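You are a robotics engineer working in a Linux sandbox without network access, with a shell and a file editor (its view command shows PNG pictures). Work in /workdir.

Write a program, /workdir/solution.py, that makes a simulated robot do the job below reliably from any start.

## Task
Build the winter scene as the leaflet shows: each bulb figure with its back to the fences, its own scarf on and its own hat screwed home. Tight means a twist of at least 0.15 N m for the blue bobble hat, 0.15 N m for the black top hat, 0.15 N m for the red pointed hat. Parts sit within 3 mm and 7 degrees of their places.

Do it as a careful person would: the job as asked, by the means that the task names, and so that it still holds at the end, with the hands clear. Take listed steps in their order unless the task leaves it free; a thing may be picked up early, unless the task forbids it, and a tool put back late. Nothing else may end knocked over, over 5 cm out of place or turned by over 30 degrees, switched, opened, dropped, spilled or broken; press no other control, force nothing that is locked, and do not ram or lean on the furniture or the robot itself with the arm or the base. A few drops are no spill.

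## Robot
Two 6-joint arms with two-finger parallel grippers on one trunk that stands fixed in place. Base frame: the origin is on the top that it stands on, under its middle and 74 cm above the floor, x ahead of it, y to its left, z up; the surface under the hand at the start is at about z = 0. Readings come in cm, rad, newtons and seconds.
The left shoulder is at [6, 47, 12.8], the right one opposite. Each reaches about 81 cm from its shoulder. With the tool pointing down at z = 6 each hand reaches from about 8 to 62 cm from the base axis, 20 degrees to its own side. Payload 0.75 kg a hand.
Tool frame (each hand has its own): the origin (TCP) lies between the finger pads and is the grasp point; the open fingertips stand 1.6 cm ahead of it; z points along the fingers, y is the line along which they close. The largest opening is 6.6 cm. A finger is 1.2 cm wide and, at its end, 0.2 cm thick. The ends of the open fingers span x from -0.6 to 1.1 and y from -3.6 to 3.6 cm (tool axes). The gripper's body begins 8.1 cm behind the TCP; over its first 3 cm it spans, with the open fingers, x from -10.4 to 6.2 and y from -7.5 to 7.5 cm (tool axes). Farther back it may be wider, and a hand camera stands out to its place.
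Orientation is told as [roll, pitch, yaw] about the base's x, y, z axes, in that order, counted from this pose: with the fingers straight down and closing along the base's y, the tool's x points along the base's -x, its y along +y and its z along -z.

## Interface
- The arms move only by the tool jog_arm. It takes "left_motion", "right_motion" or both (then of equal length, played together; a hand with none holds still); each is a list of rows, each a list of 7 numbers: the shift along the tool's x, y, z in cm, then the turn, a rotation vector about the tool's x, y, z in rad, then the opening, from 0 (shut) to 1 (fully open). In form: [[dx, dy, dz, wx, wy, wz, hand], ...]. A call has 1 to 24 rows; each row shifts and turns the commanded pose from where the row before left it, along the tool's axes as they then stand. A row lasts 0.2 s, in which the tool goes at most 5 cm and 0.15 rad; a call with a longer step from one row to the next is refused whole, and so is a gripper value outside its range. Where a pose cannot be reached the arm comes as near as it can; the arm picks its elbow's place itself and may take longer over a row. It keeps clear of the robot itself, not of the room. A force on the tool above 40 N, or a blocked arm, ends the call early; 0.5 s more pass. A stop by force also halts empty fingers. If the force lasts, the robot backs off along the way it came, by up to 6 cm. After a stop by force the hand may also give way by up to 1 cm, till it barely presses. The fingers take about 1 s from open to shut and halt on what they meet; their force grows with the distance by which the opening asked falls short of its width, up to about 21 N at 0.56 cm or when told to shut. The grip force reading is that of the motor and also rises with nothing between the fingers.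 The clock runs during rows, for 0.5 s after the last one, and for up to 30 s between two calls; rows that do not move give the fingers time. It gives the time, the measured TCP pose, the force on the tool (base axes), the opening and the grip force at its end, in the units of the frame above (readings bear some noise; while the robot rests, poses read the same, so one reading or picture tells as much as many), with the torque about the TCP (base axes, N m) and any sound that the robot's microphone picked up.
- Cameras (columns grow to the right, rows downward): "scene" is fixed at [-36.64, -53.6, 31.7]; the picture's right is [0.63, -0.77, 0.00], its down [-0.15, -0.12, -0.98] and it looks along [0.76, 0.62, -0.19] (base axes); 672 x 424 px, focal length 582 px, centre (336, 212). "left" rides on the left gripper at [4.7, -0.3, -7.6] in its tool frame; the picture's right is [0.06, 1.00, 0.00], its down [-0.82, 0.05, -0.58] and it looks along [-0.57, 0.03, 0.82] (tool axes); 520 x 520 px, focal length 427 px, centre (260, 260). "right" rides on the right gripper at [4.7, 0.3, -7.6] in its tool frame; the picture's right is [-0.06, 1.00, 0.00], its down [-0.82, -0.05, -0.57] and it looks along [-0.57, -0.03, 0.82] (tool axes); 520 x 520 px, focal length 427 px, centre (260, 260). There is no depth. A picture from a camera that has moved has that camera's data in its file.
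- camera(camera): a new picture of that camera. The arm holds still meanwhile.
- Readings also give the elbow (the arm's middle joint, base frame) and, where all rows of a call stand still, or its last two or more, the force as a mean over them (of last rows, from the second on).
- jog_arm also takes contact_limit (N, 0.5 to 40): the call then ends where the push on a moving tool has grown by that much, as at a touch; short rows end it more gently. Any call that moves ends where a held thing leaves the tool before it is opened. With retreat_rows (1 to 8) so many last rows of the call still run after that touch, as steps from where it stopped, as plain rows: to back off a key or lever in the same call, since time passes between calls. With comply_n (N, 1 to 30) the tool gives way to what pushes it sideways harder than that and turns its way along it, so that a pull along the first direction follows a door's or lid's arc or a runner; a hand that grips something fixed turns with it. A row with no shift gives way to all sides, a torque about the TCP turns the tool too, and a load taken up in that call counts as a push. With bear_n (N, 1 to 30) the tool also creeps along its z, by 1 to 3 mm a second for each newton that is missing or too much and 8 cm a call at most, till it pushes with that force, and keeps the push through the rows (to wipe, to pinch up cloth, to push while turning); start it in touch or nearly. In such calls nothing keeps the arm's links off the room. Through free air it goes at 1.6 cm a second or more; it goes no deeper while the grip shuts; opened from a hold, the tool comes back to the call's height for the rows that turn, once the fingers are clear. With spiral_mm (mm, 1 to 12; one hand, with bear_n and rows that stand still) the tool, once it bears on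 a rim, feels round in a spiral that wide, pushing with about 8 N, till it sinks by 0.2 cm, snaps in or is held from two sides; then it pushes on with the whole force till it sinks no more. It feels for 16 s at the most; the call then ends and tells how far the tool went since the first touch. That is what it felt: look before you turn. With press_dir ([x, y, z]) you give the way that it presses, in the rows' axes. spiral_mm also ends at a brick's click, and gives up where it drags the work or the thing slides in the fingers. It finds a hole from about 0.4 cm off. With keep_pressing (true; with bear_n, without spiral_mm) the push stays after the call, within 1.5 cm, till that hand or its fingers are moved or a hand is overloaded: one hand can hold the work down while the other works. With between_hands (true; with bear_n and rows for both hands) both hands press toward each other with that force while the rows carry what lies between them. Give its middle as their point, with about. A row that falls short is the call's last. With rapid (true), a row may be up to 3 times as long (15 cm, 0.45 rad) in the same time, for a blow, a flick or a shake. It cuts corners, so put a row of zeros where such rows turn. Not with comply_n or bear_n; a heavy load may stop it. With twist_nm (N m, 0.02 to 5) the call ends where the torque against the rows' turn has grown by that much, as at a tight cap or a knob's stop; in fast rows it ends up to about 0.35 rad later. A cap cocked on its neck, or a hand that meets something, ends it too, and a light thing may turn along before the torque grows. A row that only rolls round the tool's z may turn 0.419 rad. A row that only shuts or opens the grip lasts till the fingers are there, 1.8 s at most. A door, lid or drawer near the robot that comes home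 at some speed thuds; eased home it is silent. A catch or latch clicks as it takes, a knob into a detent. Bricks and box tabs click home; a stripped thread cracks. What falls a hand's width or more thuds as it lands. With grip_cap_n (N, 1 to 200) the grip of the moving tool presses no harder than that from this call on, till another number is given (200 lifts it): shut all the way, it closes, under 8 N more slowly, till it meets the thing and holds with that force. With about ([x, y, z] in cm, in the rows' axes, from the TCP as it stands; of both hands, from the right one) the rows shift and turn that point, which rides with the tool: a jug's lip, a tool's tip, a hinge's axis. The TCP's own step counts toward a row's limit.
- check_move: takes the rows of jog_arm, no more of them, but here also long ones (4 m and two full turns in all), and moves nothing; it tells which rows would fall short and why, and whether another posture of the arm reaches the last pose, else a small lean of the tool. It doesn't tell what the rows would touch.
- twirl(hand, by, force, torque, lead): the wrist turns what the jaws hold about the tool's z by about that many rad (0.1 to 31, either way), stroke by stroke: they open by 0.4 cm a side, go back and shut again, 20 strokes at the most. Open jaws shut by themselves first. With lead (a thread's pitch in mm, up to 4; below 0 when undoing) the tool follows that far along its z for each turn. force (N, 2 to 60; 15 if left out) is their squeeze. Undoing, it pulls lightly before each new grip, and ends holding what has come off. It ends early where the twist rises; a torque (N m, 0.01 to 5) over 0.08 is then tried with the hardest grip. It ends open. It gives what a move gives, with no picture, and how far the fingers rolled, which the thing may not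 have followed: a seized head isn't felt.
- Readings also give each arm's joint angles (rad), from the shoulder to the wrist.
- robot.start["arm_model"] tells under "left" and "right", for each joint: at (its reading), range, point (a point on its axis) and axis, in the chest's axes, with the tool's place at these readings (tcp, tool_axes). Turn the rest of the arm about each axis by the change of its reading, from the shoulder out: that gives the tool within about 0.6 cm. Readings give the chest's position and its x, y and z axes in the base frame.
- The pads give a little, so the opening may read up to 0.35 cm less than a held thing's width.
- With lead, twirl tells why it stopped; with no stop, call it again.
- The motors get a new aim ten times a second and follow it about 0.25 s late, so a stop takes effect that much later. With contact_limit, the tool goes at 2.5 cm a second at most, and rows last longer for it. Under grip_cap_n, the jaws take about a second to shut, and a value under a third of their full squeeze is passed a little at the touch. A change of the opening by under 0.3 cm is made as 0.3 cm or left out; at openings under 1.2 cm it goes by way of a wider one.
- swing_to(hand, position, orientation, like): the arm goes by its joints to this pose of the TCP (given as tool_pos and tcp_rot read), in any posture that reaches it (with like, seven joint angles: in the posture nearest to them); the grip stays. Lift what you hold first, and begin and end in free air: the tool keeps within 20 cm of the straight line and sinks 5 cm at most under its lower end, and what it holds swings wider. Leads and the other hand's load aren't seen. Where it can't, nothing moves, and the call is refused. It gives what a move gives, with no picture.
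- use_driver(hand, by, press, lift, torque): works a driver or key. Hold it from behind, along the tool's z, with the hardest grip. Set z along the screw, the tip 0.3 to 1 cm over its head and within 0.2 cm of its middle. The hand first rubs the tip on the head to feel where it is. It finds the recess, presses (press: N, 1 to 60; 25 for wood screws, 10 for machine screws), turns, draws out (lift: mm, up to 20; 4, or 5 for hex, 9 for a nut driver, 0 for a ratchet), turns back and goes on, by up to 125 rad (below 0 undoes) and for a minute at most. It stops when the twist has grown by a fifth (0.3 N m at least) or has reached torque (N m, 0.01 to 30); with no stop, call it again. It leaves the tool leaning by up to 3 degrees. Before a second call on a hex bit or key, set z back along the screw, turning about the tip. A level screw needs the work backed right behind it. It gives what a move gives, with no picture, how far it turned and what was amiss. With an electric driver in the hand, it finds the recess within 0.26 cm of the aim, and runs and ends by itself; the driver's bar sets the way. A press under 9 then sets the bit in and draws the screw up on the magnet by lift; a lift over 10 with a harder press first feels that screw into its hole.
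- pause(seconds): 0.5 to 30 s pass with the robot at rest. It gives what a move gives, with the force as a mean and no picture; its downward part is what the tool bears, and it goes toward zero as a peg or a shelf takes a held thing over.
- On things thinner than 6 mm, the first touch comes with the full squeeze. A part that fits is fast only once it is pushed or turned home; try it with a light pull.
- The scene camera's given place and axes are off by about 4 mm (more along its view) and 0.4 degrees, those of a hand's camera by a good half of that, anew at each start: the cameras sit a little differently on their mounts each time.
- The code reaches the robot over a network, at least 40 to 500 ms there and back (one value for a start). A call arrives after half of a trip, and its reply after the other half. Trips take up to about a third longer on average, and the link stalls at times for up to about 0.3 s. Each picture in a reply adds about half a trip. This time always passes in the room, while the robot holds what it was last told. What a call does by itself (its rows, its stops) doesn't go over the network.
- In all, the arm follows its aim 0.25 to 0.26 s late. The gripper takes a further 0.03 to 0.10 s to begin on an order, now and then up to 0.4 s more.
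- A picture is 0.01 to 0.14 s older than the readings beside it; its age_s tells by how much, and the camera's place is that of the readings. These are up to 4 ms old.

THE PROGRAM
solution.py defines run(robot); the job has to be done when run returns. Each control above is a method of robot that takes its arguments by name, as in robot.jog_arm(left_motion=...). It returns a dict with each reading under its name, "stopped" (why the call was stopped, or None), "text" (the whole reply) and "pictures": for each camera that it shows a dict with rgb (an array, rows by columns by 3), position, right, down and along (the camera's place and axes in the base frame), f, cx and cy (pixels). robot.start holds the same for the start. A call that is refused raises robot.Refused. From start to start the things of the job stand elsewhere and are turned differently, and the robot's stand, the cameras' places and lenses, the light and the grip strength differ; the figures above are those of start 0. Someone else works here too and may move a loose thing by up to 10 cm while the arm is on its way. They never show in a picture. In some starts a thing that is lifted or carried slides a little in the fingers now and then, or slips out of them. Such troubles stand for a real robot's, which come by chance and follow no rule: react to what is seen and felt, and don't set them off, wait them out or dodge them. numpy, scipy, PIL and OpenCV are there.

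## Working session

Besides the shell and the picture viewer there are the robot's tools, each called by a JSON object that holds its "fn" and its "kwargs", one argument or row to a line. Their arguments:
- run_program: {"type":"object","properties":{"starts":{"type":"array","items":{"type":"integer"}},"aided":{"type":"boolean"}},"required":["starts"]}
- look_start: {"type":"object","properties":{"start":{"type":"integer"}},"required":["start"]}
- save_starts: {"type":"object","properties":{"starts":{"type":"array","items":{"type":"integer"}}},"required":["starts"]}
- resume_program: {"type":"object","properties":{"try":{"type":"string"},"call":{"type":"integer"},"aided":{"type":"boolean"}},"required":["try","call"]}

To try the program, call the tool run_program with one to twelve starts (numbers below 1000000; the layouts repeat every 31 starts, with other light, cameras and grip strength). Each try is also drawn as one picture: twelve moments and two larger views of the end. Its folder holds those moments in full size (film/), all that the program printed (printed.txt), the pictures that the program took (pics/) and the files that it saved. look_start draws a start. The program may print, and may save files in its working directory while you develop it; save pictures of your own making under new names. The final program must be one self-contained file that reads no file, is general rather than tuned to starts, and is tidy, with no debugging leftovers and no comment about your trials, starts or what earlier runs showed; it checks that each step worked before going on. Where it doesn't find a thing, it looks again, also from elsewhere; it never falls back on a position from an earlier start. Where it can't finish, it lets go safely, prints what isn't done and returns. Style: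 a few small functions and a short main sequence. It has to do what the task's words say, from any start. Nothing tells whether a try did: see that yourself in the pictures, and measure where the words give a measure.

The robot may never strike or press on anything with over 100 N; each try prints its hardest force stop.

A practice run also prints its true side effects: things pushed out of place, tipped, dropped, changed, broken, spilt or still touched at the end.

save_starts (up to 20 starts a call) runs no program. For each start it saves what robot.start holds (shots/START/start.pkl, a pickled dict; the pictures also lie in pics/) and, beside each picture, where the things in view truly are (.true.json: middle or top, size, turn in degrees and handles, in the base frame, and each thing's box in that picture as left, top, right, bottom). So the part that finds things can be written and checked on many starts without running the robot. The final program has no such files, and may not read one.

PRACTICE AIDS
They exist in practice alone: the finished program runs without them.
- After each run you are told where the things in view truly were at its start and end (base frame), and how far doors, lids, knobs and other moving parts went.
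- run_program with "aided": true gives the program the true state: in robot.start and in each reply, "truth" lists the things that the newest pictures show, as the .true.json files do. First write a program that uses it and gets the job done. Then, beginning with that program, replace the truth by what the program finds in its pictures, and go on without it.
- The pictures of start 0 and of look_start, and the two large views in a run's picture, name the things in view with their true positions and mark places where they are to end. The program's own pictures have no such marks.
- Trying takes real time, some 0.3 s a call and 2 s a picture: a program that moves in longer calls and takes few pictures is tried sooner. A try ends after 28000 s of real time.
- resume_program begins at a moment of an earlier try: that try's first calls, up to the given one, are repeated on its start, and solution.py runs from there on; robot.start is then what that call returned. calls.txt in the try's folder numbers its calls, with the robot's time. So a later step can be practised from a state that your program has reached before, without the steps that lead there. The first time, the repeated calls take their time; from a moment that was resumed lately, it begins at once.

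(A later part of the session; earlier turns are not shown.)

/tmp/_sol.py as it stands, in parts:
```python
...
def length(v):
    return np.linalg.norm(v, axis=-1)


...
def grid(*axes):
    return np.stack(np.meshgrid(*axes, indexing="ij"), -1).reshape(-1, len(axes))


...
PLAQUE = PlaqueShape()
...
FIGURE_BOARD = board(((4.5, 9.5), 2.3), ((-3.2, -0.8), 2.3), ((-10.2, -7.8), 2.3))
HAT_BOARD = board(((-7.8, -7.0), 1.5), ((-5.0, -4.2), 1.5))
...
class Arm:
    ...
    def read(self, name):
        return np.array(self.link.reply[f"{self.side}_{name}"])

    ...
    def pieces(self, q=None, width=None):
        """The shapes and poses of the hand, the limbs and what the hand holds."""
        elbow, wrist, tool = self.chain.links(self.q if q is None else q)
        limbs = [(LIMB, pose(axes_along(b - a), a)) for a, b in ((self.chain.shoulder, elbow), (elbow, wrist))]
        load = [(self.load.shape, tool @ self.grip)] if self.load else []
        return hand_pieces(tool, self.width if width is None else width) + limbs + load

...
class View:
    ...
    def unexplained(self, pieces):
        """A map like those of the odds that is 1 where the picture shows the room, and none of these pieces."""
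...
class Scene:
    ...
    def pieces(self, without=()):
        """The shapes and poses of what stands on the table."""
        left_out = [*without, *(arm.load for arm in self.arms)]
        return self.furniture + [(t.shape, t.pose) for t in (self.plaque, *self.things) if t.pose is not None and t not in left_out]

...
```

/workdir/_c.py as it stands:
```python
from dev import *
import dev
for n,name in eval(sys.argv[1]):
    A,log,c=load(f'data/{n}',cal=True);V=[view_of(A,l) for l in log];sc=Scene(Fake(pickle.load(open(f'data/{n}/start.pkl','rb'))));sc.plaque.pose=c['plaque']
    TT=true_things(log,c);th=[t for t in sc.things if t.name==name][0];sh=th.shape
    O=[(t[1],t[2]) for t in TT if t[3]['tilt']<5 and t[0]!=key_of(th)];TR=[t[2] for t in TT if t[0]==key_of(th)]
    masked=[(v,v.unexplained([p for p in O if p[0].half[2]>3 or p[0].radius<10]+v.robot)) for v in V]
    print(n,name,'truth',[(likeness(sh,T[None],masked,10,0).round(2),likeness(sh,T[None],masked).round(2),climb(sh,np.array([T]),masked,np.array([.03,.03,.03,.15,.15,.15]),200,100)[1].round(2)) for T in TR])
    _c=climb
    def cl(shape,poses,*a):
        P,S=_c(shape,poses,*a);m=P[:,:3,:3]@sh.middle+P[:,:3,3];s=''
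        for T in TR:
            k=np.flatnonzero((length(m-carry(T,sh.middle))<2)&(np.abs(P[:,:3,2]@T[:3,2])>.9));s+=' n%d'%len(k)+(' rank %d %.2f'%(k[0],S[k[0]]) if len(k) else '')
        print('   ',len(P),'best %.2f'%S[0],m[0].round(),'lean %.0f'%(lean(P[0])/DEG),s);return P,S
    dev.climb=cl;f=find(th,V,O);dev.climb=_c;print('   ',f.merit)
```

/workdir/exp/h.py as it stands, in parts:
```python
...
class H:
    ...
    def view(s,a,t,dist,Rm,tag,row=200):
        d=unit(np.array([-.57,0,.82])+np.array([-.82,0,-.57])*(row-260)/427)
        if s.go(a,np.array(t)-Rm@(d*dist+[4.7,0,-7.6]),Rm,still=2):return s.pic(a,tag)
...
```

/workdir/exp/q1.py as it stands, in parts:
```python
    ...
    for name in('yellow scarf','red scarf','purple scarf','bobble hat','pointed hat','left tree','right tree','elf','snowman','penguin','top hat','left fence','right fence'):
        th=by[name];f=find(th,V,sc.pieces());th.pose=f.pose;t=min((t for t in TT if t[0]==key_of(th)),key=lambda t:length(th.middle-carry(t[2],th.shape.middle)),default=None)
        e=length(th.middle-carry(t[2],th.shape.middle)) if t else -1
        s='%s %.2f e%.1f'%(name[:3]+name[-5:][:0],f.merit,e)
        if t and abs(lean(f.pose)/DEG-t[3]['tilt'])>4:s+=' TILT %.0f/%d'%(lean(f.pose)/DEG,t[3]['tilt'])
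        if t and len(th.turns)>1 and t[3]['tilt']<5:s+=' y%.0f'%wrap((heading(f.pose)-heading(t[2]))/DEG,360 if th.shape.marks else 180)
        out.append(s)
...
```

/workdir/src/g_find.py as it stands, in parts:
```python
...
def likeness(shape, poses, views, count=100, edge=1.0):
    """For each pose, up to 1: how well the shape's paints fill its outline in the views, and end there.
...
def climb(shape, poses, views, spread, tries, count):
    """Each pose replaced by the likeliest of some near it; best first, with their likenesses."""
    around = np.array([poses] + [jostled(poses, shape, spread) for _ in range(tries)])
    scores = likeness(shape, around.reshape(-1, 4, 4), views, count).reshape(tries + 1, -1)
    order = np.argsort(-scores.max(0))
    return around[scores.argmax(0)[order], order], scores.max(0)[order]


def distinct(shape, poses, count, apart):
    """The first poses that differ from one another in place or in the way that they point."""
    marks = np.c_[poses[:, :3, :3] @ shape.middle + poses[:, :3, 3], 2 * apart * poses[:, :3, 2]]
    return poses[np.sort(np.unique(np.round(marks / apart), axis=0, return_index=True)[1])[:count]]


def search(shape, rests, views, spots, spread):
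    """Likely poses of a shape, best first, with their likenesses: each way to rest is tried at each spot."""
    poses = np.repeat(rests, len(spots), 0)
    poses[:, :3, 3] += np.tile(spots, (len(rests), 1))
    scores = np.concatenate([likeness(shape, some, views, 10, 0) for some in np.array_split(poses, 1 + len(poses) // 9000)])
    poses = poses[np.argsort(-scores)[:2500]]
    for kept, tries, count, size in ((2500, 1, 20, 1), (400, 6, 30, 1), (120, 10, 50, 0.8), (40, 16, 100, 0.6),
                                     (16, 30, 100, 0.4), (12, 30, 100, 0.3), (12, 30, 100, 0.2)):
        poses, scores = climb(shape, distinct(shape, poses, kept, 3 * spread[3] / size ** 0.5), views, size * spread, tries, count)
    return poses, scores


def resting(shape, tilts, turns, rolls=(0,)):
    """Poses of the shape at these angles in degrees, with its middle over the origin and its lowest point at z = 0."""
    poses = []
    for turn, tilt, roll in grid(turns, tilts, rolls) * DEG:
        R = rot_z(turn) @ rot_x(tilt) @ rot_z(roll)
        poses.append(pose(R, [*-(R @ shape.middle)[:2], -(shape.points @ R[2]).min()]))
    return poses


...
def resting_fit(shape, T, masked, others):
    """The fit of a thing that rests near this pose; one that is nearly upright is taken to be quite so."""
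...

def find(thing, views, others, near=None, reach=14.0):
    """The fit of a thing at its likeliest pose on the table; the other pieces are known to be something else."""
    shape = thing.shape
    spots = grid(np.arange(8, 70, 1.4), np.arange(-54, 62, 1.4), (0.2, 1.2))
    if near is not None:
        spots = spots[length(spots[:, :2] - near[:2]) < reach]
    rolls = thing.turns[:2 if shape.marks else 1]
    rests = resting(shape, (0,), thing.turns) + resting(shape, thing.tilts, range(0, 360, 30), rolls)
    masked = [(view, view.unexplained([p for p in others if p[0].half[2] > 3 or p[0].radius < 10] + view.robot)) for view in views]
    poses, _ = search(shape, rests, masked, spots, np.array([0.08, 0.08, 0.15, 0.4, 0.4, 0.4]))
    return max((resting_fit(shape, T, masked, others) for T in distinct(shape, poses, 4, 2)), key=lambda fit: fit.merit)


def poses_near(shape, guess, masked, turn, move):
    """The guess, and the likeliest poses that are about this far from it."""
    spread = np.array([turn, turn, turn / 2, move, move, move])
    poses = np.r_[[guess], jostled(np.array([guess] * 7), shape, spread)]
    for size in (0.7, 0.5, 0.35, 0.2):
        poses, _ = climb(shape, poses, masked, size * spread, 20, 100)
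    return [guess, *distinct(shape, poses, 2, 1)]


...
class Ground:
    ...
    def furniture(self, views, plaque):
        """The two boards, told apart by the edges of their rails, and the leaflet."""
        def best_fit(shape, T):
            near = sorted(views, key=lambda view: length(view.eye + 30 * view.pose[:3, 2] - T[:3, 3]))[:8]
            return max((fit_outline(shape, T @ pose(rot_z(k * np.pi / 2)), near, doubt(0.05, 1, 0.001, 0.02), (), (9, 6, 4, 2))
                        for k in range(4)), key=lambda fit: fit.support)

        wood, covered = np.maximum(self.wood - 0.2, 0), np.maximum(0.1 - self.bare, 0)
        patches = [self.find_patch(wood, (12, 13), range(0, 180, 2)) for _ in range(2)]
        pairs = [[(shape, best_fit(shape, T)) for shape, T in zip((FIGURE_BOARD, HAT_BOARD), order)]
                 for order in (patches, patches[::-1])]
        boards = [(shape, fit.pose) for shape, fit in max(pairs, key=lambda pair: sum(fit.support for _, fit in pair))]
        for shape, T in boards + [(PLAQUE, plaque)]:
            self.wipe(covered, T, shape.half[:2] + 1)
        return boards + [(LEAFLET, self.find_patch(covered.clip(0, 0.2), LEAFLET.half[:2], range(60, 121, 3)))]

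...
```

```bash
cd /workdir && python3 - <<'E'
s=open('src/g_find.py').read()
a=s.index("def search(");b=s.index("def resting(")
s=s[:a]+'''def scattered(shape, poses, count):
    """The first poses, of which only a small share may come from any one part of the table."""
    parts = np.round((poses[:, :2, :3] @ shape.middle + poses[:, :2, 3]) / 7) @ [1, 100]
    order = np.argsort(parts, kind="stable")
    rank = np.arange(len(order)) - np.searchsorted(parts[order], parts[order])
    return poses[np.sort(order[rank < 2 + count // 12])[:count]]


def search(shape, rests, views, spots, spread):
    """Likely poses of a shape, best first: each way to rest is tried at each spot."""
    poses = np.repeat(rests, len(spots), 0)
    poses[:, :3, 3] += np.tile(spots, (len(rests), 1))
    scores = np.concatenate([likeness(shape, some, views, 10, 0) for some in np.array_split(poses, 1 + len(poses) // 9000)])
    poses = poses[np.argsort(-scores)[:60000]]
    for kept, tries, count, size in ((3000, 1, 20, 1), (500, 6, 30, 1), (150, 10, 50, 0.8), (50, 16, 100, 0.6),
                                     (20, 30, 100, 0.4), (14, 30, 100, 0.3), (12, 30, 100, 0.2)):
        poses = scattered(shape, distinct(shape, poses, None, 2 * spread[3] / size ** 0.5), kept)
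        poses, _ = climb(shape, poses, views, size * spread, tries, count)
    return poses


'''+s[b:]
a=s.index("def find(");b=s.index("def poses_near(")
s=s[:a]+'''def find(thing, views, others, near=None, reach=15.0):
    """The fit of a thing at its likeliest pose on the table; the other pieces are known to be something else."""
    shape, step = thing.shape, 1.4 if near is None else 0.8
    spots = grid(np.arange(8, 70, step), np.arange(-54, 62, step), (0.2, 1.1))
    if near is not None:
        spots = spots[length(spots[:, :2] - near[:2]) < reach]
    rolls = thing.turns[:2 if shape.marks else 1]
    rests = resting(shape, (0,), thing.turns) + resting(shape, thing.tilts, range(0, 360, 30), rolls)
    masks = [(shape, T) for shape, T in others if shape not in (PLAQUE, FIGURE_BOARD, HAT_BOARD)]
    masked = [(view, view.unexplained(masks + view.robot)) for view in views]
    poses = search(shape, rests, masked, spots, np.array([0.08, 0.08, 0.15, 0.4, 0.4, 0.4]) * (step / 1.4) ** 0.5)
    return max((resting_fit(shape, T, masked, others) for T in distinct(shape, poses, 6, 1.2)), key=lambda fit: fit.merit)


'''+s[b:]
s=s.replace("wood, covered = np.maximum(self.wood - 0.2, 0), np.maximum(0.1 - self.bare, 0)","wood, covered = np.maximum(self.wood, 0) - np.maximum(self.bare, 0), np.maximum(0.1 - self.bare, 0)")
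open('src/g_find.py','w').write(s)
s=open('exp/q1.py').read()
s=s.replace("f=find(th,V,sc.pieces());","f=find(th,V,sc.pieces(),sc.furniture['scarf' in name or 'hat' in name][1][:3,3],18);again=f.merit<(.55 if 'fence' in name else .8);f=max(f,find(th,V,sc.pieces()),key=lambda f:f.merit) if again else f;").replace("f.merit,e)","f.merit,e)+'*'*int(again)")
s=s.replace("if t and len(th.turns)>1 and t[3]['tilt']<5:","if t and len(th.turns)>1 and t[3]['tilt']<5 and (f.face_seen or 'fence' in name):")
open('exp/q1.py','w').write(s)
E
cp exp/q1.py _c.py; (python3 _c.py "[0,1,2,3,4,5]" > /tmp/a.txt 2>&1 &  python3 _c.py "[6,7,8,12,14,15,16]" > /tmp/b.txt 2>&1; wait); cat /tmp/a.txt /tmp/b.txt
```

```text
0 34 f [0.3 0.2] 0 h [0.9 0.3] 1 l [1.  1.5] 0 5s
    yel 1.31 e0.2 | red 1.36 e0.1 | pur 1.40 e0.1 | bob 1.24 e0.2 | poi 1.30 e0.1 | lef 1.26 e0.2 | rig 1.11 e0.3 | elf 1.07 e0.2 y-0 | sno 1.09 e0.2 y1 | pen 0.92 e0.2 y0 | top 1.22 e0.1 | lef 0.84 e0.9 y-1 | rig 0.80 e0.6 TILT 16/0 y-0 69s
1 34 f [0.2 0.2] -0 h [0.2 0.1] -0 l [0.  1.5] 0 5s
    yel 1.24 e0.3 | red 1.29 e0.2 | pur 1.38 e0.1 | bob 1.35 e0.3 | poi 1.40 e0.2 | lef 1.21 e0.2 | rig 1.10 e0.1 | elf 1.12 e0.3 | sno 1.01 e0.2 y0 | pen 0.98 e0.2 y3 | top 1.10 e0.3 | lef 0.87 e0.3 y0 | rig 0.66 e0.5 y1 61s
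2 34 f [-0.3 -0.2] 0 h [-0.4 -0.3] 0 l [-0.3  0.8] 0 5s
    yel 1.15 e0.3 | red 1.35 e0.1 | pur 1.31 e0.2 | bob 1.34 e0.2 | poi 1.27 e0.2 | lef 1.10 e0.4 | rig 1.07 e0.3 | elf 0.98 e0.4 y5 | sno 0.89 e0.4 y3 | pen 0.92 e0.5 y6 | top 1.26 e0.1 | lef 0.75 e0.2 y1 | rig 0.59 e0.4* y1 65s
3 34 f [-0. -0.] -1 h [-0. -0.] -0 l [0.  0.5] 0 5s
    yel 1.32 e0.4 | red 1.41 e0.2 | pur 1.41 e0.3 | bob 1.30 e0.4 | poi 1.25 e0.2 | lef 1.31 e0.1 | rig 1.18 e0.1 | elf 1.00 e0.3 y1 | sno 1.07 e0.3 y-1 | pen 0.87 e0.3 y-0 | top 1.02 e0.4 | lef 0.70 e0.2 y-0 | rig 0.63 e0.1 y-0 64s
4 34 f [-0.4  0.1] 0 h [-0.5  0.1] -0 l [-0.6 -0.1] 0 5s
    yel 1.22 e0.3 | red 1.35 e0.1 | pur 1.27 e0.2 | bob 1.27 e0.2 | poi 1.34 e0.1 | lef 1.26 e0.2 | rig 1.27 e0.1 | elf 1.10 e0.1* | sno 1.13 e0.2 y1 | pen 1.03 e0.2 y3 | top 1.06 e0.2 | lef 0.72 e0.1 y0 | rig 0.68 e0.1 y0 76s
5 34 f [0.2 0.1] 0 h [0.2 0.1] 0 l [0.  0.5] -3 5s
    yel 1.28 e0.3 | red 1.36 e0.1 | pur 1.33 e0.2 | bob 0.89 e1.3 TILT 92/18 | poi 1.37 e0.2 | lef 1.24 e0.3 | rig 1.23 e0.2 | elf 1.05 e0.3 | sno 1.23 e0.3 y-1 | pen 1.04 e0.3 y1 | top 1.29 e0.3 | lef 0.59 e0.3 y-0 | rig 0.61 e0.1 TILT 5/0 y2 68s
6 34 f [ -1.7 -62.4] -85 h [ 0.7 61.7] 175 l [0.  0.5] 0 6s
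    yel 1.33 e0.3* | red 1.27 e0.2* | pur 1.38 e0.2* | bob 1.35 e0.2* | poi 1.42 e0.2* | lef 1.24 e0.3* | rig 1.18 e0.3* | elf 1.07 e0.4* y-0 | sno 1.06 e0.3* y3 | pen 0.91 e0.3* y-0 | top 1.27 e0.4* | lef 0.83 e0.3* y1 | rig 0.76 e0.4* y1 134s
7 34 f [-0.3  0.1] 1 h [-0.1  0.2] 0 l [0.  1.5] 0 5s
    yel 1.25 e0.3 | red 1.19 e0.2 | pur 1.29 e0.2 | bob 1.42 e0.3 | poi 1.35 e0.2 | lef 1.30 e0.3 | rig 1.19 e0.2 | elf 1.06 e0.4 y1 | sno 1.16 e0.3 y-1 | pen 0.93 e0.4 y0 | top 1.28 e0.3 | lef 0.87 e0.3 y-0 | rig 0.79 e0.2 y-0 62s
8 34 f [-0.1  0.3] 1 h [0.3 0.3] 0 l [0.4 2. ] -1 5s
    yel 1.29 e0.3 | red 1.30 e0.2 | pur 1.33 e0.2 | bob 1.36 e0.2 | poi 1.36 e0.3 | lef 1.20 e0.1 | rig 1.14 e0.2 | elf 1.16 e0.2 y1 | sno 1.24 e0.2 y-2 | pen 0.98 e0.2 y1 | top 1.17 e0.3 | lef 0.70 e0.3 y1 | rig 0.69 e0.2 y-0 64s
12 34 f [-0.6  0.2] 0 h [-0.2  0.2] 180 l [0.3 0.7] 1 5s
    yel 1.27 e0.3 | red 1.32 e0.2 | pur 1.27 e0.2 | bob 1.39 e0.3 | poi 1.35 e0.2 | lef 1.17 e0.2 | rig 0.94 e0.2* | elf 0.92 e0.4 y-1 | sno 1.31 e0.2 y-1 | pen 0.94 e0.3 y3 | top 1.10 e0.3 | lef 0.69 e0.3 y1 | rig 0.59 e0.3 y0 74s
14 34 f [-0.1  0.2] 0 h [0.4 0.3] 0 l [1.  1.5] 0 5s
    yel 1.18 e0.3 | red 1.29 e0.2 | pur 1.26 e0.2 | bob 1.30 e0.2 | poi 1.40 e0.2 | lef 1.29 e0.1 | rig 1.27 e0.1 | elf 1.03 e0.2* | sno 1.21 e0.1 y-2 | pen 0.98 e0.2* | top 1.30 e0.2 | lef 0.78 e0.2 y-0 | rig 0.55 e0.4* y0 86s
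15 34 f [-0.6  0.3] 1 h [-0.   0.4] 0 l [-0.1  0.9] 1 5s
    yel 1.30 e0.2 | red 1.32 e0.1 | pur 1.31 e0.2 | bob 1.38 e0.1 | poi 1.36 e0.1 | lef 1.23 e0.1 | rig 1.15 e0.1 | elf 0.95 e0.2 | sno 1.21 e0.2 y1 | pen 0.89 e0.2 y-0 | top 1.13 e0.3 | lef 0.82 e0.2 y-0 | rig 0.65 e1.4 TILT 11/0 y-0 50s
16 34 f [0.7 0.2] -1 h [0.2 0.2] -1 l [1.  0.5] 0 6s
    yel 1.21 e0.2 | red 1.35 e0.1 | pur 1.20 e0.2 | bob 1.25 e0.1 | poi 1.27 e0.1 | lef 1.23 e0.2 | rig 1.24 e0.2 | elf 1.16 e0.1 y1 | sno 0.96 e0.1 y0 | pen 0.96 e0.2 y1 | top 1.17 e0.1 | lef 0.69 e0.8 TILT 6/0 y-1 | rig 0.75 e0.2 y-0 49s
```

```bash
cd /workdir; ls; ls src old/src1 exp; wc -l src/*; cat build.sh; cat src/a_geom.py src/b_shapes.py
```

```text
_c.py
_r1.py
build.sh
cal
data
dev.py
exp
keep_grip
mont.py
old
pics
runs
shots
solution.py
src
start0
tab.py
tab2.py
v
exp:
base0.py
base1.py
c1.py
c2.py
dbg.py
e1.py
e2.py
e3.py
e4.py
e5.py
emod.py
f1.py
f2.py
f3.py
f4.py
h.py
m.py
m1.py
m2.py
m3.py
m4.py
o1.py
o2.py
o3.py
o4.py
o5.py
o6.py
p1.py
p2.py
pfit.py
q1.py
q2.py
r1.py
rect.py
sight.pkl
t1.py
t2.py
t3.py
t4.py
t5.py
t6.py
t_close.py
t_fr.py

old/src1:
a_geom.py
b_shapes.py
c_models.py
d_arm.py
e_view.py
f_move.py
g_find.py
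h_job.py
i_scene.py
j_hands.py

src:
a_geom.py
b_shapes.py
c_models.py
d_arm.py
e_view.py
f_move.py
g_find.py
h_job.py
j_plan.py
  163 src/a_geom.py
  187 src/b_shapes.py
   98 src/c_models.py
  145 src/d_arm.py
  262 src/e_view.py
  146 src/f_move.py
  214 src/g_find.py
  130 src/h_job.py
  216 src/j_plan.py
 1561 total
#!/bin/bash
# usage: build.sh [dev files...]  -> solution.py
cd /workdir; cat src/[a-y]_*.py "$@" > solution.py; python3 -c "import ast;ast.parse(open('solution.py').read())"; wc -l solution.py
"""Builds the winter scene: figures, scarves, hats, fences and trees, in the leaflet's order.

Lengths are in cm and angles in rad. A pose is a 4 x 4 matrix; a part's own z is its upright axis.
"""
import itertools
from copy import copy
from dataclasses import dataclass, field
from functools import cached_property

import cv2
import numpy as np
from scipy.optimize import least_squares
from scipy.spatial import ConvexHull, KDTree
from scipy.spatial.transform import Rotation

DEG = np.pi / 180
UP = np.array([0.0, 0.0, 1.0])
FINGERS_DOWN = np.diag([-1.0, 1.0, -1.0])
WAIST_LIMIT, BACK_LIMIT = 1.335, -0.55  # farther round or farther back, the arm meets the robot's body


class Trouble(Exception):
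    """A step did not work; the caller looks again and retries, or gives up safely."""


# ---------------------------------------------------------------- geometry

def rot_x(a):
    c, s = np.cos(a), np.sin(a)
    return np.array([[1.0, 0, 0], [0, c, -s], [0, s, c]])


def rot_y(a):
    c, s = np.cos(a), np.sin(a)
    return np.array([[c, 0, s], [0, 1.0, 0], [-s, 0, c]])


def rot_z(a):
    c, s = np.cos(a), np.sin(a)
    return np.array([[c, -s, 0], [s, c, 0], [0, 0, 1.0]])


def rot(vector):
    return cv2.Rodrigues(np.array(vector, float))[0]


def rot_vector(R):
    return Rotation.from_matrix(R).as_rotvec()


def pose(R=np.eye(3), p=(0, 0, 0)):
    T = np.eye(4)
    T[:3, :3], T[:3, 3] = R, p
    return T


def shift(x=0.0, y=0.0, z=0.0):
    return pose(p=(x, y, z))


def inv(T):
    return pose(T[:3, :3].T, -T[:3, :3].T @ T[:3, 3])


def carry(T, points):
    """Points given in the frame T, told in the frame that T is given in."""
    return np.asarray(points) @ T[:3, :3].T + T[:3, 3]


def nudged(T, step):
    """T after a small turn (step[:3]) and shift (step[3:]) in its own axes."""
    return T @ pose(rot(step[:3]), step[3:])


def step_between(A, B):
    D = inv(A) @ B
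    return np.r_[rot_vector(D[:3, :3]), D[:3, 3]]


def unit(v):
    return v / np.maximum(np.linalg.norm(v, axis=-1, keepdims=True), 1e-9)


def length(v):
    return np.linalg.norm(v, axis=-1)


def wrap(angle, period=2 * np.pi):
    return (angle + period / 2) % period - period / 2


def heading(T):
    return np.arctan2(T[1, 0], T[0, 0])


def lean(T):
    return np.arccos(np.clip(T[2, 2], -1, 1))


def grid(*axes):
    return np.stack(np.meshgrid(*axes, indexing="ij"), -1).reshape(-1, len(axes))


def axes_along(direction):
    """Axes whose z has this direction."""
    z = unit(direction)
    return rot_z(np.arctan2(z[1], z[0])) @ rot_y(np.arccos(np.clip(z[2], -1, 1)))


def hand_axes(yaw, pitch=0.0, roll=0.0):
    """Tool axes; with a negative pitch the fingers point out along the yaw."""
    return rot_z(yaw) @ rot_y(pitch) @ rot_x(roll) @ FINGERS_DOWN


class Chain:
    """Kinematics of one arm: waist, shoulder, elbow and a wrist whose three axes meet.

    Joint angles are the motors' readings; offsets and stand tell how the true arm differs from them.
    """

    def __init__(self, model, chest):
        points, at = np.array(model["point"]), model["at"]
        upper = points[3] - points[1]
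        self.sign = model["axis"][0][2]
        self.shoulder = points[1] + chest
        self.upper, self.fore = length(upper), length(points[5] - points[3])
        self.hand = length(model["tcp"] - points[5])
        self.crook = np.arctan2(length(upper[:2]), upper[2]) * np.sign(upper[0]) - at[1]
        self.low, self.high = np.delete(model["range"], 2, axis=0).T
        self.low[[0, 1, 2, 4]], self.high[0] = (-WAIST_LIMIT, BACK_LIMIT, self.crook + 0.2, 0.25), WAIST_LIMIT
        self.offsets, self.stand = np.zeros(6), shift(*self.shoulder)

    def links(self, q):
        """Elbow, wrist and tool pose."""
        q = q + self.offsets
        waist = self.stand[:3, :3] @ rot_z(self.sign * q[0])
        elbow = self.stand[:3, 3] + waist @ rot_y(q[1] + self.crook)[:, 2] * self.upper
        fore = waist @ rot_y(q[1] + q[2])
        wrist = elbow + fore[:, 2] * self.fore
        R = fore @ rot_z(self.sign * q[3]) @ rot_y(q[4]) @ rot_z(self.sign * q[5])
        return elbow, wrist, pose(R, wrist + R[:, 2] * self.hand)

    def tool(self, q):
        return self.links(q)[2]

    def solve(self, T):
        """Joint angles for a tool pose (or an array of them), with the elbow up and the wrist bent downward."""
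        T = inv(self.stand) @ T
        w = T[..., :3, 3] - T[..., :3, 2] * self.hand
        bend = np.arccos(np.clip((length(w) ** 2 - self.upper ** 2 - self.fore ** 2) / (2 * self.upper * self.fore), -1, 1))
        tip = np.arctan2(length(w[..., :2]), w[..., 2])
        tip = tip - np.arctan2(self.fore * np.sin(bend), self.upper + self.fore * np.cos(bend))
        waist = np.arctan2(w[..., 1], w[..., 0])
        level = (T[..., 0, :3] + 1j * T[..., 1, :3]) * np.exp(-1j * waist)[..., None]
        steep = (T[..., 2, :3] + 1j * level.real) * np.exp(-1j * (tip + bend))[..., None]
        x, y, z = steep.imag, level.imag, steep.real  # the tool's axes along those of the forearm
        return wrap(np.stack([self.sign * waist, tip - self.crook, bend + self.crook,
                              self.sign * np.arctan2(y[..., 2], x[..., 2]), np.arccos(np.clip(z[..., 2], -1, 1)),
                              self.sign * np.arctan2(z[..., 1], -z[..., 0])], -1) - self.offsets)

    def slack(self, q):
        """How far the joints are from their ends, a straight elbow and a straight wrist."""
        return np.minimum(q - self.low, self.high - q).min(-1)


# ---------------------------------------------------------------- shapes

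# Each paint beside the table's colour: least and most log lightness, log red / green, log blue / green, their spread.
PAINTS = {
    "table": (-0.65, 0.22, 0.0, 0.0, 0.02), "plaque": (0.1, 0.8, -0.035, 0.04, 0.02), "wood": (-0.4, 0.45, 0.2, -0.35, 0.05),
    "white": (-0.25, 0.8, 0.06, -0.04, 0.03), "black": (-2.4, -0.85, 0.12, -0.2, 0.17), "stick": (-1.1, 0.0, 0.17, -0.29, 0.05),
    "brown": (-1.5, 0.0, 0.33, -0.68, 0.08), "skin": (-0.6, 0.25, 0.29, -0.28, 0.05), "leaf": (-1.9, -0.6, -0.75, -0.85, 0.16),
    "green": (-1.7, -0.4, -0.85, -1.0, 0.2), "red": (-1.6, -0.1, 1.2, -0.4, 0.16), "blue": (-1.1, 0.0, -0.7, 0.56, 0.12),
    "purple": (-1.4, 0.0, 0.54, 0.72, 0.14), "yellow": (-0.9, 0.2, 0.24, -1.45, 0.12)}
PAINT = {name: k for k, name in enumerate([*PAINTS, "mirror", "bright"])}
SIDES = np.array([(rot_z(2.4 * k) @ rot_y(np.arccos(1 - (k + 0.5) / 75)))[:, 2] for k in range(150)])


def thinned(points, spacing):
    """Indices of points that lie about a spacing apart."""
    cells = np.floor(points / spacing + 0.37).astype(int) @ [1, 1009, 1009 ** 2]
    return np.unique(cells, return_index=True)[1]


class Lathe:
    """A turned solid. Its profile runs counterclockwise as (radius, z, paint of the stretch that follows)."""
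    CELL = 0.04

    def __init__(self, profile, x=0.0):
        self.origin = np.array([x, 0.0, 0.0])
        corners = np.array([p[:2] for p in profile], float)
        rows = []
        for a, b, (*_, paint) in zip(corners, corners[1:], profile):
            normal = unit(np.array([b[1] - a[1], a[0] - b[0]]))
            for t in np.linspace(0, 1, 2 + int(length(b - a) / 0.25)):
                rows.append([*(a + (b - a) * t), *normal, PAINT[paint]])
        r, z, nr, nz, paint = np.array(rows).T[..., None]
        turn = np.linspace(0, 2 * np.pi, 49)
        self.points = np.stack([r * np.cos(turn), r * np.sin(turn), z + 0 * turn], -1) + self.origin
        self.normals = np.stack([nr * np.cos(turn), nr * np.sin(turn), nz + 0 * turn], -1)
        self.paints = (paint + 0 * turn).astype(int)
        self.low = np.array([-corners[:, 0].max(), corners[:, 1].min()]) - 2
        mask = np.zeros(((corners.max(0) + 2 - self.low) / self.CELL).astype(int)[::-1], np.uint8)
        cv2.fillPoly(mask, [np.round((corners * [s, 1] - self.low) / self.CELL).astype(int) for s in (1, -1)], 1)
        outside, inside = (cv2.distanceTransform(m, cv2.DIST_L2, 0) for m in (1 - mask, mask))
        self.field = (outside - inside) * self.CELL

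    def skin(self):
        return self.points.reshape(-1, 3), self.normals.reshape(-1, 3), self.paints.ravel()

    def distance(self, points):
        p = points - self.origin
        cell = (np.stack([np.hypot(p[..., 0], p[..., 1]), p[..., 2]], -1) - self.low) / self.CELL
        held = np.clip(cell, 0, np.array(self.field.shape[::-1]) - 1)
        k = np.round(held).astype(int)
        return self.field[k[..., 1], k[..., 0]] + 0.7 * length(cell - held) * self.CELL

    def outline(self, eye):
        facing = ((eye - self.points) * self.normals).sum(-1)
        found = []
        for a, b in ((np.s_[:-1], np.s_[1:]), (np.s_[:, :-1], np.s_[:, 1:])):
            turns = facing[a] * facing[b] < 0
            t = (facing[a][turns] / (facing[a][turns] - facing[b][turns]))[:, None]
            mix = [v[a][turns] * (1 - t) + v[b][turns] * t for v in (self.points, self.normals)]
            found.append((mix[0], unit(mix[1]), np.where(facing[a] > 0, self.paints[a], self.paints[b])[turns]))
        return [np.concatenate(column) for column in zip(*found)]


class Block:
    """A convex solid with flat faces. Where its creases show, they count as outline too."""

    def __init__(self, corners, paint="black", creases=False):
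        self.creases = creases
        self.hull = hull = ConvexHull(corners)
        self.paint, self.planes = PAINT[paint], np.unique(hull.equations.round(6), axis=0)
        points, sides = [], []
        for face, (triangle, neighbours) in enumerate(zip(hull.simplices, hull.neighbors)):
            for k, other in enumerate(neighbours):
                pair = hull.equations[[face, other], :3]
                if other > face and pair[0] @ pair[1] < 0.999:
                    a, b = hull.points[np.delete(triangle, k)]
                    count = 1 + int(length(b - a) / 0.3)
                    points += [a + (b - a) * (i + 0.5) / count for i in range(count)]
                    sides += [pair] * count
        self.edges, self.sides = np.array(points), np.array(sides)

    def skin(self):
        points, normals = [], []
        for triangle, plane in zip(self.hull.points[self.hull.simplices], self.hull.equations):
            count = 2 + int(length(triangle - triangle[[1, 2, 0]]).max() / 0.5)
            mix = grid(*[np.linspace(0, 1, count)] * 2)
            mix = mix[mix.sum(1) < 1.001]
            points.append(triangle[0] + mix @ (triangle[1:] - triangle[0]))
            normals.append(np.tile(plane[:3], (len(mix), 1)))
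        points = np.concatenate(points)
        return points, np.concatenate(normals), np.full(len(points), self.paint)

    def distance(self, points):
        return (points @ self.planes[:, :3].T + self.planes[:, 3]).max(-1)

    def outline(self, eye):
        facing = ((eye - self.edges)[:, None] * self.sides).sum(-1)
        crease = (facing.min(1) > 0.2 * length(eye - self.edges)) & self.creases
        shown = (facing.prod(1) < 0) | crease
        normals = (facing[:, ::-1, None] * self.sides * [[1], [-1]]).sum(1) * np.sign(facing[:, 1:])
        return self.edges[shown], unit(normals[shown]), np.where(crease, PAINT["mirror"], self.paint)[shown]


def box(x, y, z, paint="black", creases=False):
    """A block from its spans; a single number is a span of that much to either side."""
    return Block(grid(*[(-s, s) if np.isscalar(s) else s for s in (x, y, z)]), paint, creases)


class Shape:
    """A rigid thing made of lathes and blocks."""

    def __init__(self, *solids, spacing=0.5):
        self.solids, self.spacing, self.marks = solids, spacing, []
        points, normals, paints = map(np.concatenate, zip(*(s.skin() for s in solids)))
        bare = np.flatnonzero(self.distance(points + 0.1 * normals) > 0)
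        keep = bare[thinned(points[bare] + 0.4 * normals[bare] * spacing, spacing)]
        self.points, self.normals, self.paints = points[keep], normals[keep], paints[keep]
        self.middle = (points.min(0) + points.max(0)) / 2
        self.radius, self.half = length(points - self.middle).max(), np.ptp(points, axis=0) / 2

    def distance(self, points):
        """About how far the points are from the surface, negative inside."""
        return np.min([s.distance(points) for s in self.solids], 0)

    def outline(self, eye):
        """Points on the outline as seen from the eye, normals across the line of sight, and paints."""
        points, normals, paints = map(np.concatenate, zip(*(s.outline(eye) for s in self.solids)))
        keep = thinned(points + 0.1 * normals, self.spacing / 2)
        return points[keep], normals[keep], paints[keep]

    @cached_property
    def looks(self):
        """For each of the SIDES that it may be seen from: points that show, points just beside it, and their paints."""
        random, gap, looks = np.random.default_rng(0), max(self.spacing, 0.6), []
        for side in SIDES:
            facing, depth = self.normals @ side, self.points @ side
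            flat = self.points - np.outer(depth, side)
            tree = KDTree(flat)
            apart, near = tree.query(flat, 10)
            covered = ((apart < 0.7 * self.spacing) & (depth[near] > depth[:, None] + 2.5 * self.spacing)).any(1)
            shown = np.maximum(facing - 0.2, 0) * ~covered + 1e-9
            outward = gap * unit(self.normals - np.outer(facing, side))
            beside = (tree.query(flat + outward)[0] > 0.75 * gap) + 1e-9
            a, b = (random.choice(len(flat), 100, p=weights / weights.sum()) for weights in (shown, beside))
            looks.append(([self.points[a], self.points[b] + outward[b]], [self.paints[a], self.paints[b]]))
        return [np.array(column) for column in zip(*looks)]


class PlaqueShape(Shape):
    """The plaque; its outline is the rim of its top face and of its pockets and holes."""
    TOP = 1.8
    POCKETS = ((-9, -2.8), (0, -2.8), (9, -2.8))
    FENCE_HOLES = ((-7.7, 5), (-1.7, 5), (1.7, 5), (7.7, 5))
    TREE_HOLES = ((-12.5, 4), (12.5, 4))

    def __init__(self):
        super().__init__(box(15, 7, (0, self.TOP), "plaque"), spacing=2)
        rims = [self.square((0, 0), (14.98, 6.98), 0.8, 1)] + [self.square(c, (1.44, 1.44), 0.3, -1) for c in self.POCKETS]
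        around = np.array([rot_z(a)[:2, 0] for a in np.arange(10) * np.pi / 5])
        for holes, radius in ((self.FENCE_HOLES, 0.275), (self.TREE_HOLES, 0.405)):
            rims += [(c + radius * around, -around) for c in holes]
        points, outward = map(np.concatenate, zip(*rims))
        self.rim = np.c_[points, np.full(len(points), self.TOP)]
        self.outward = np.c_[outward, np.zeros(len(points))]
        self.outer = np.arange(len(points)) < len(rims[0][0])

    @staticmethod
    def square(centre, half, step, sign):
        points, normals = [], []
        for axis, side in itertools.product((0, 1), (-1, 1)):
            normal, along, span = side * np.eye(2)[axis], np.eye(2)[1 - axis], half[1 - axis] - 0.3
            for s in np.linspace(-span, span, int(2 * span / step)):
                points.append(centre + normal * half[axis] + along * s)
                normals.append(sign * normal)
        return np.array(points), np.array(normals)

    def outline(self, eye):
        rays = eye - self.rim
        crisp = ~self.outer | ((rays * self.outward).sum(1) < 0)
        normals = unit(np.cross(rays, np.cross(self.outward, UP)))
        normals *= np.sign((normals * self.outward).sum(1, keepdims=True))
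        return self.rim[crisp], normals[crisp], np.full(crisp.sum(), PAINT["bright"])


PLAQUE = PlaqueShape()
```

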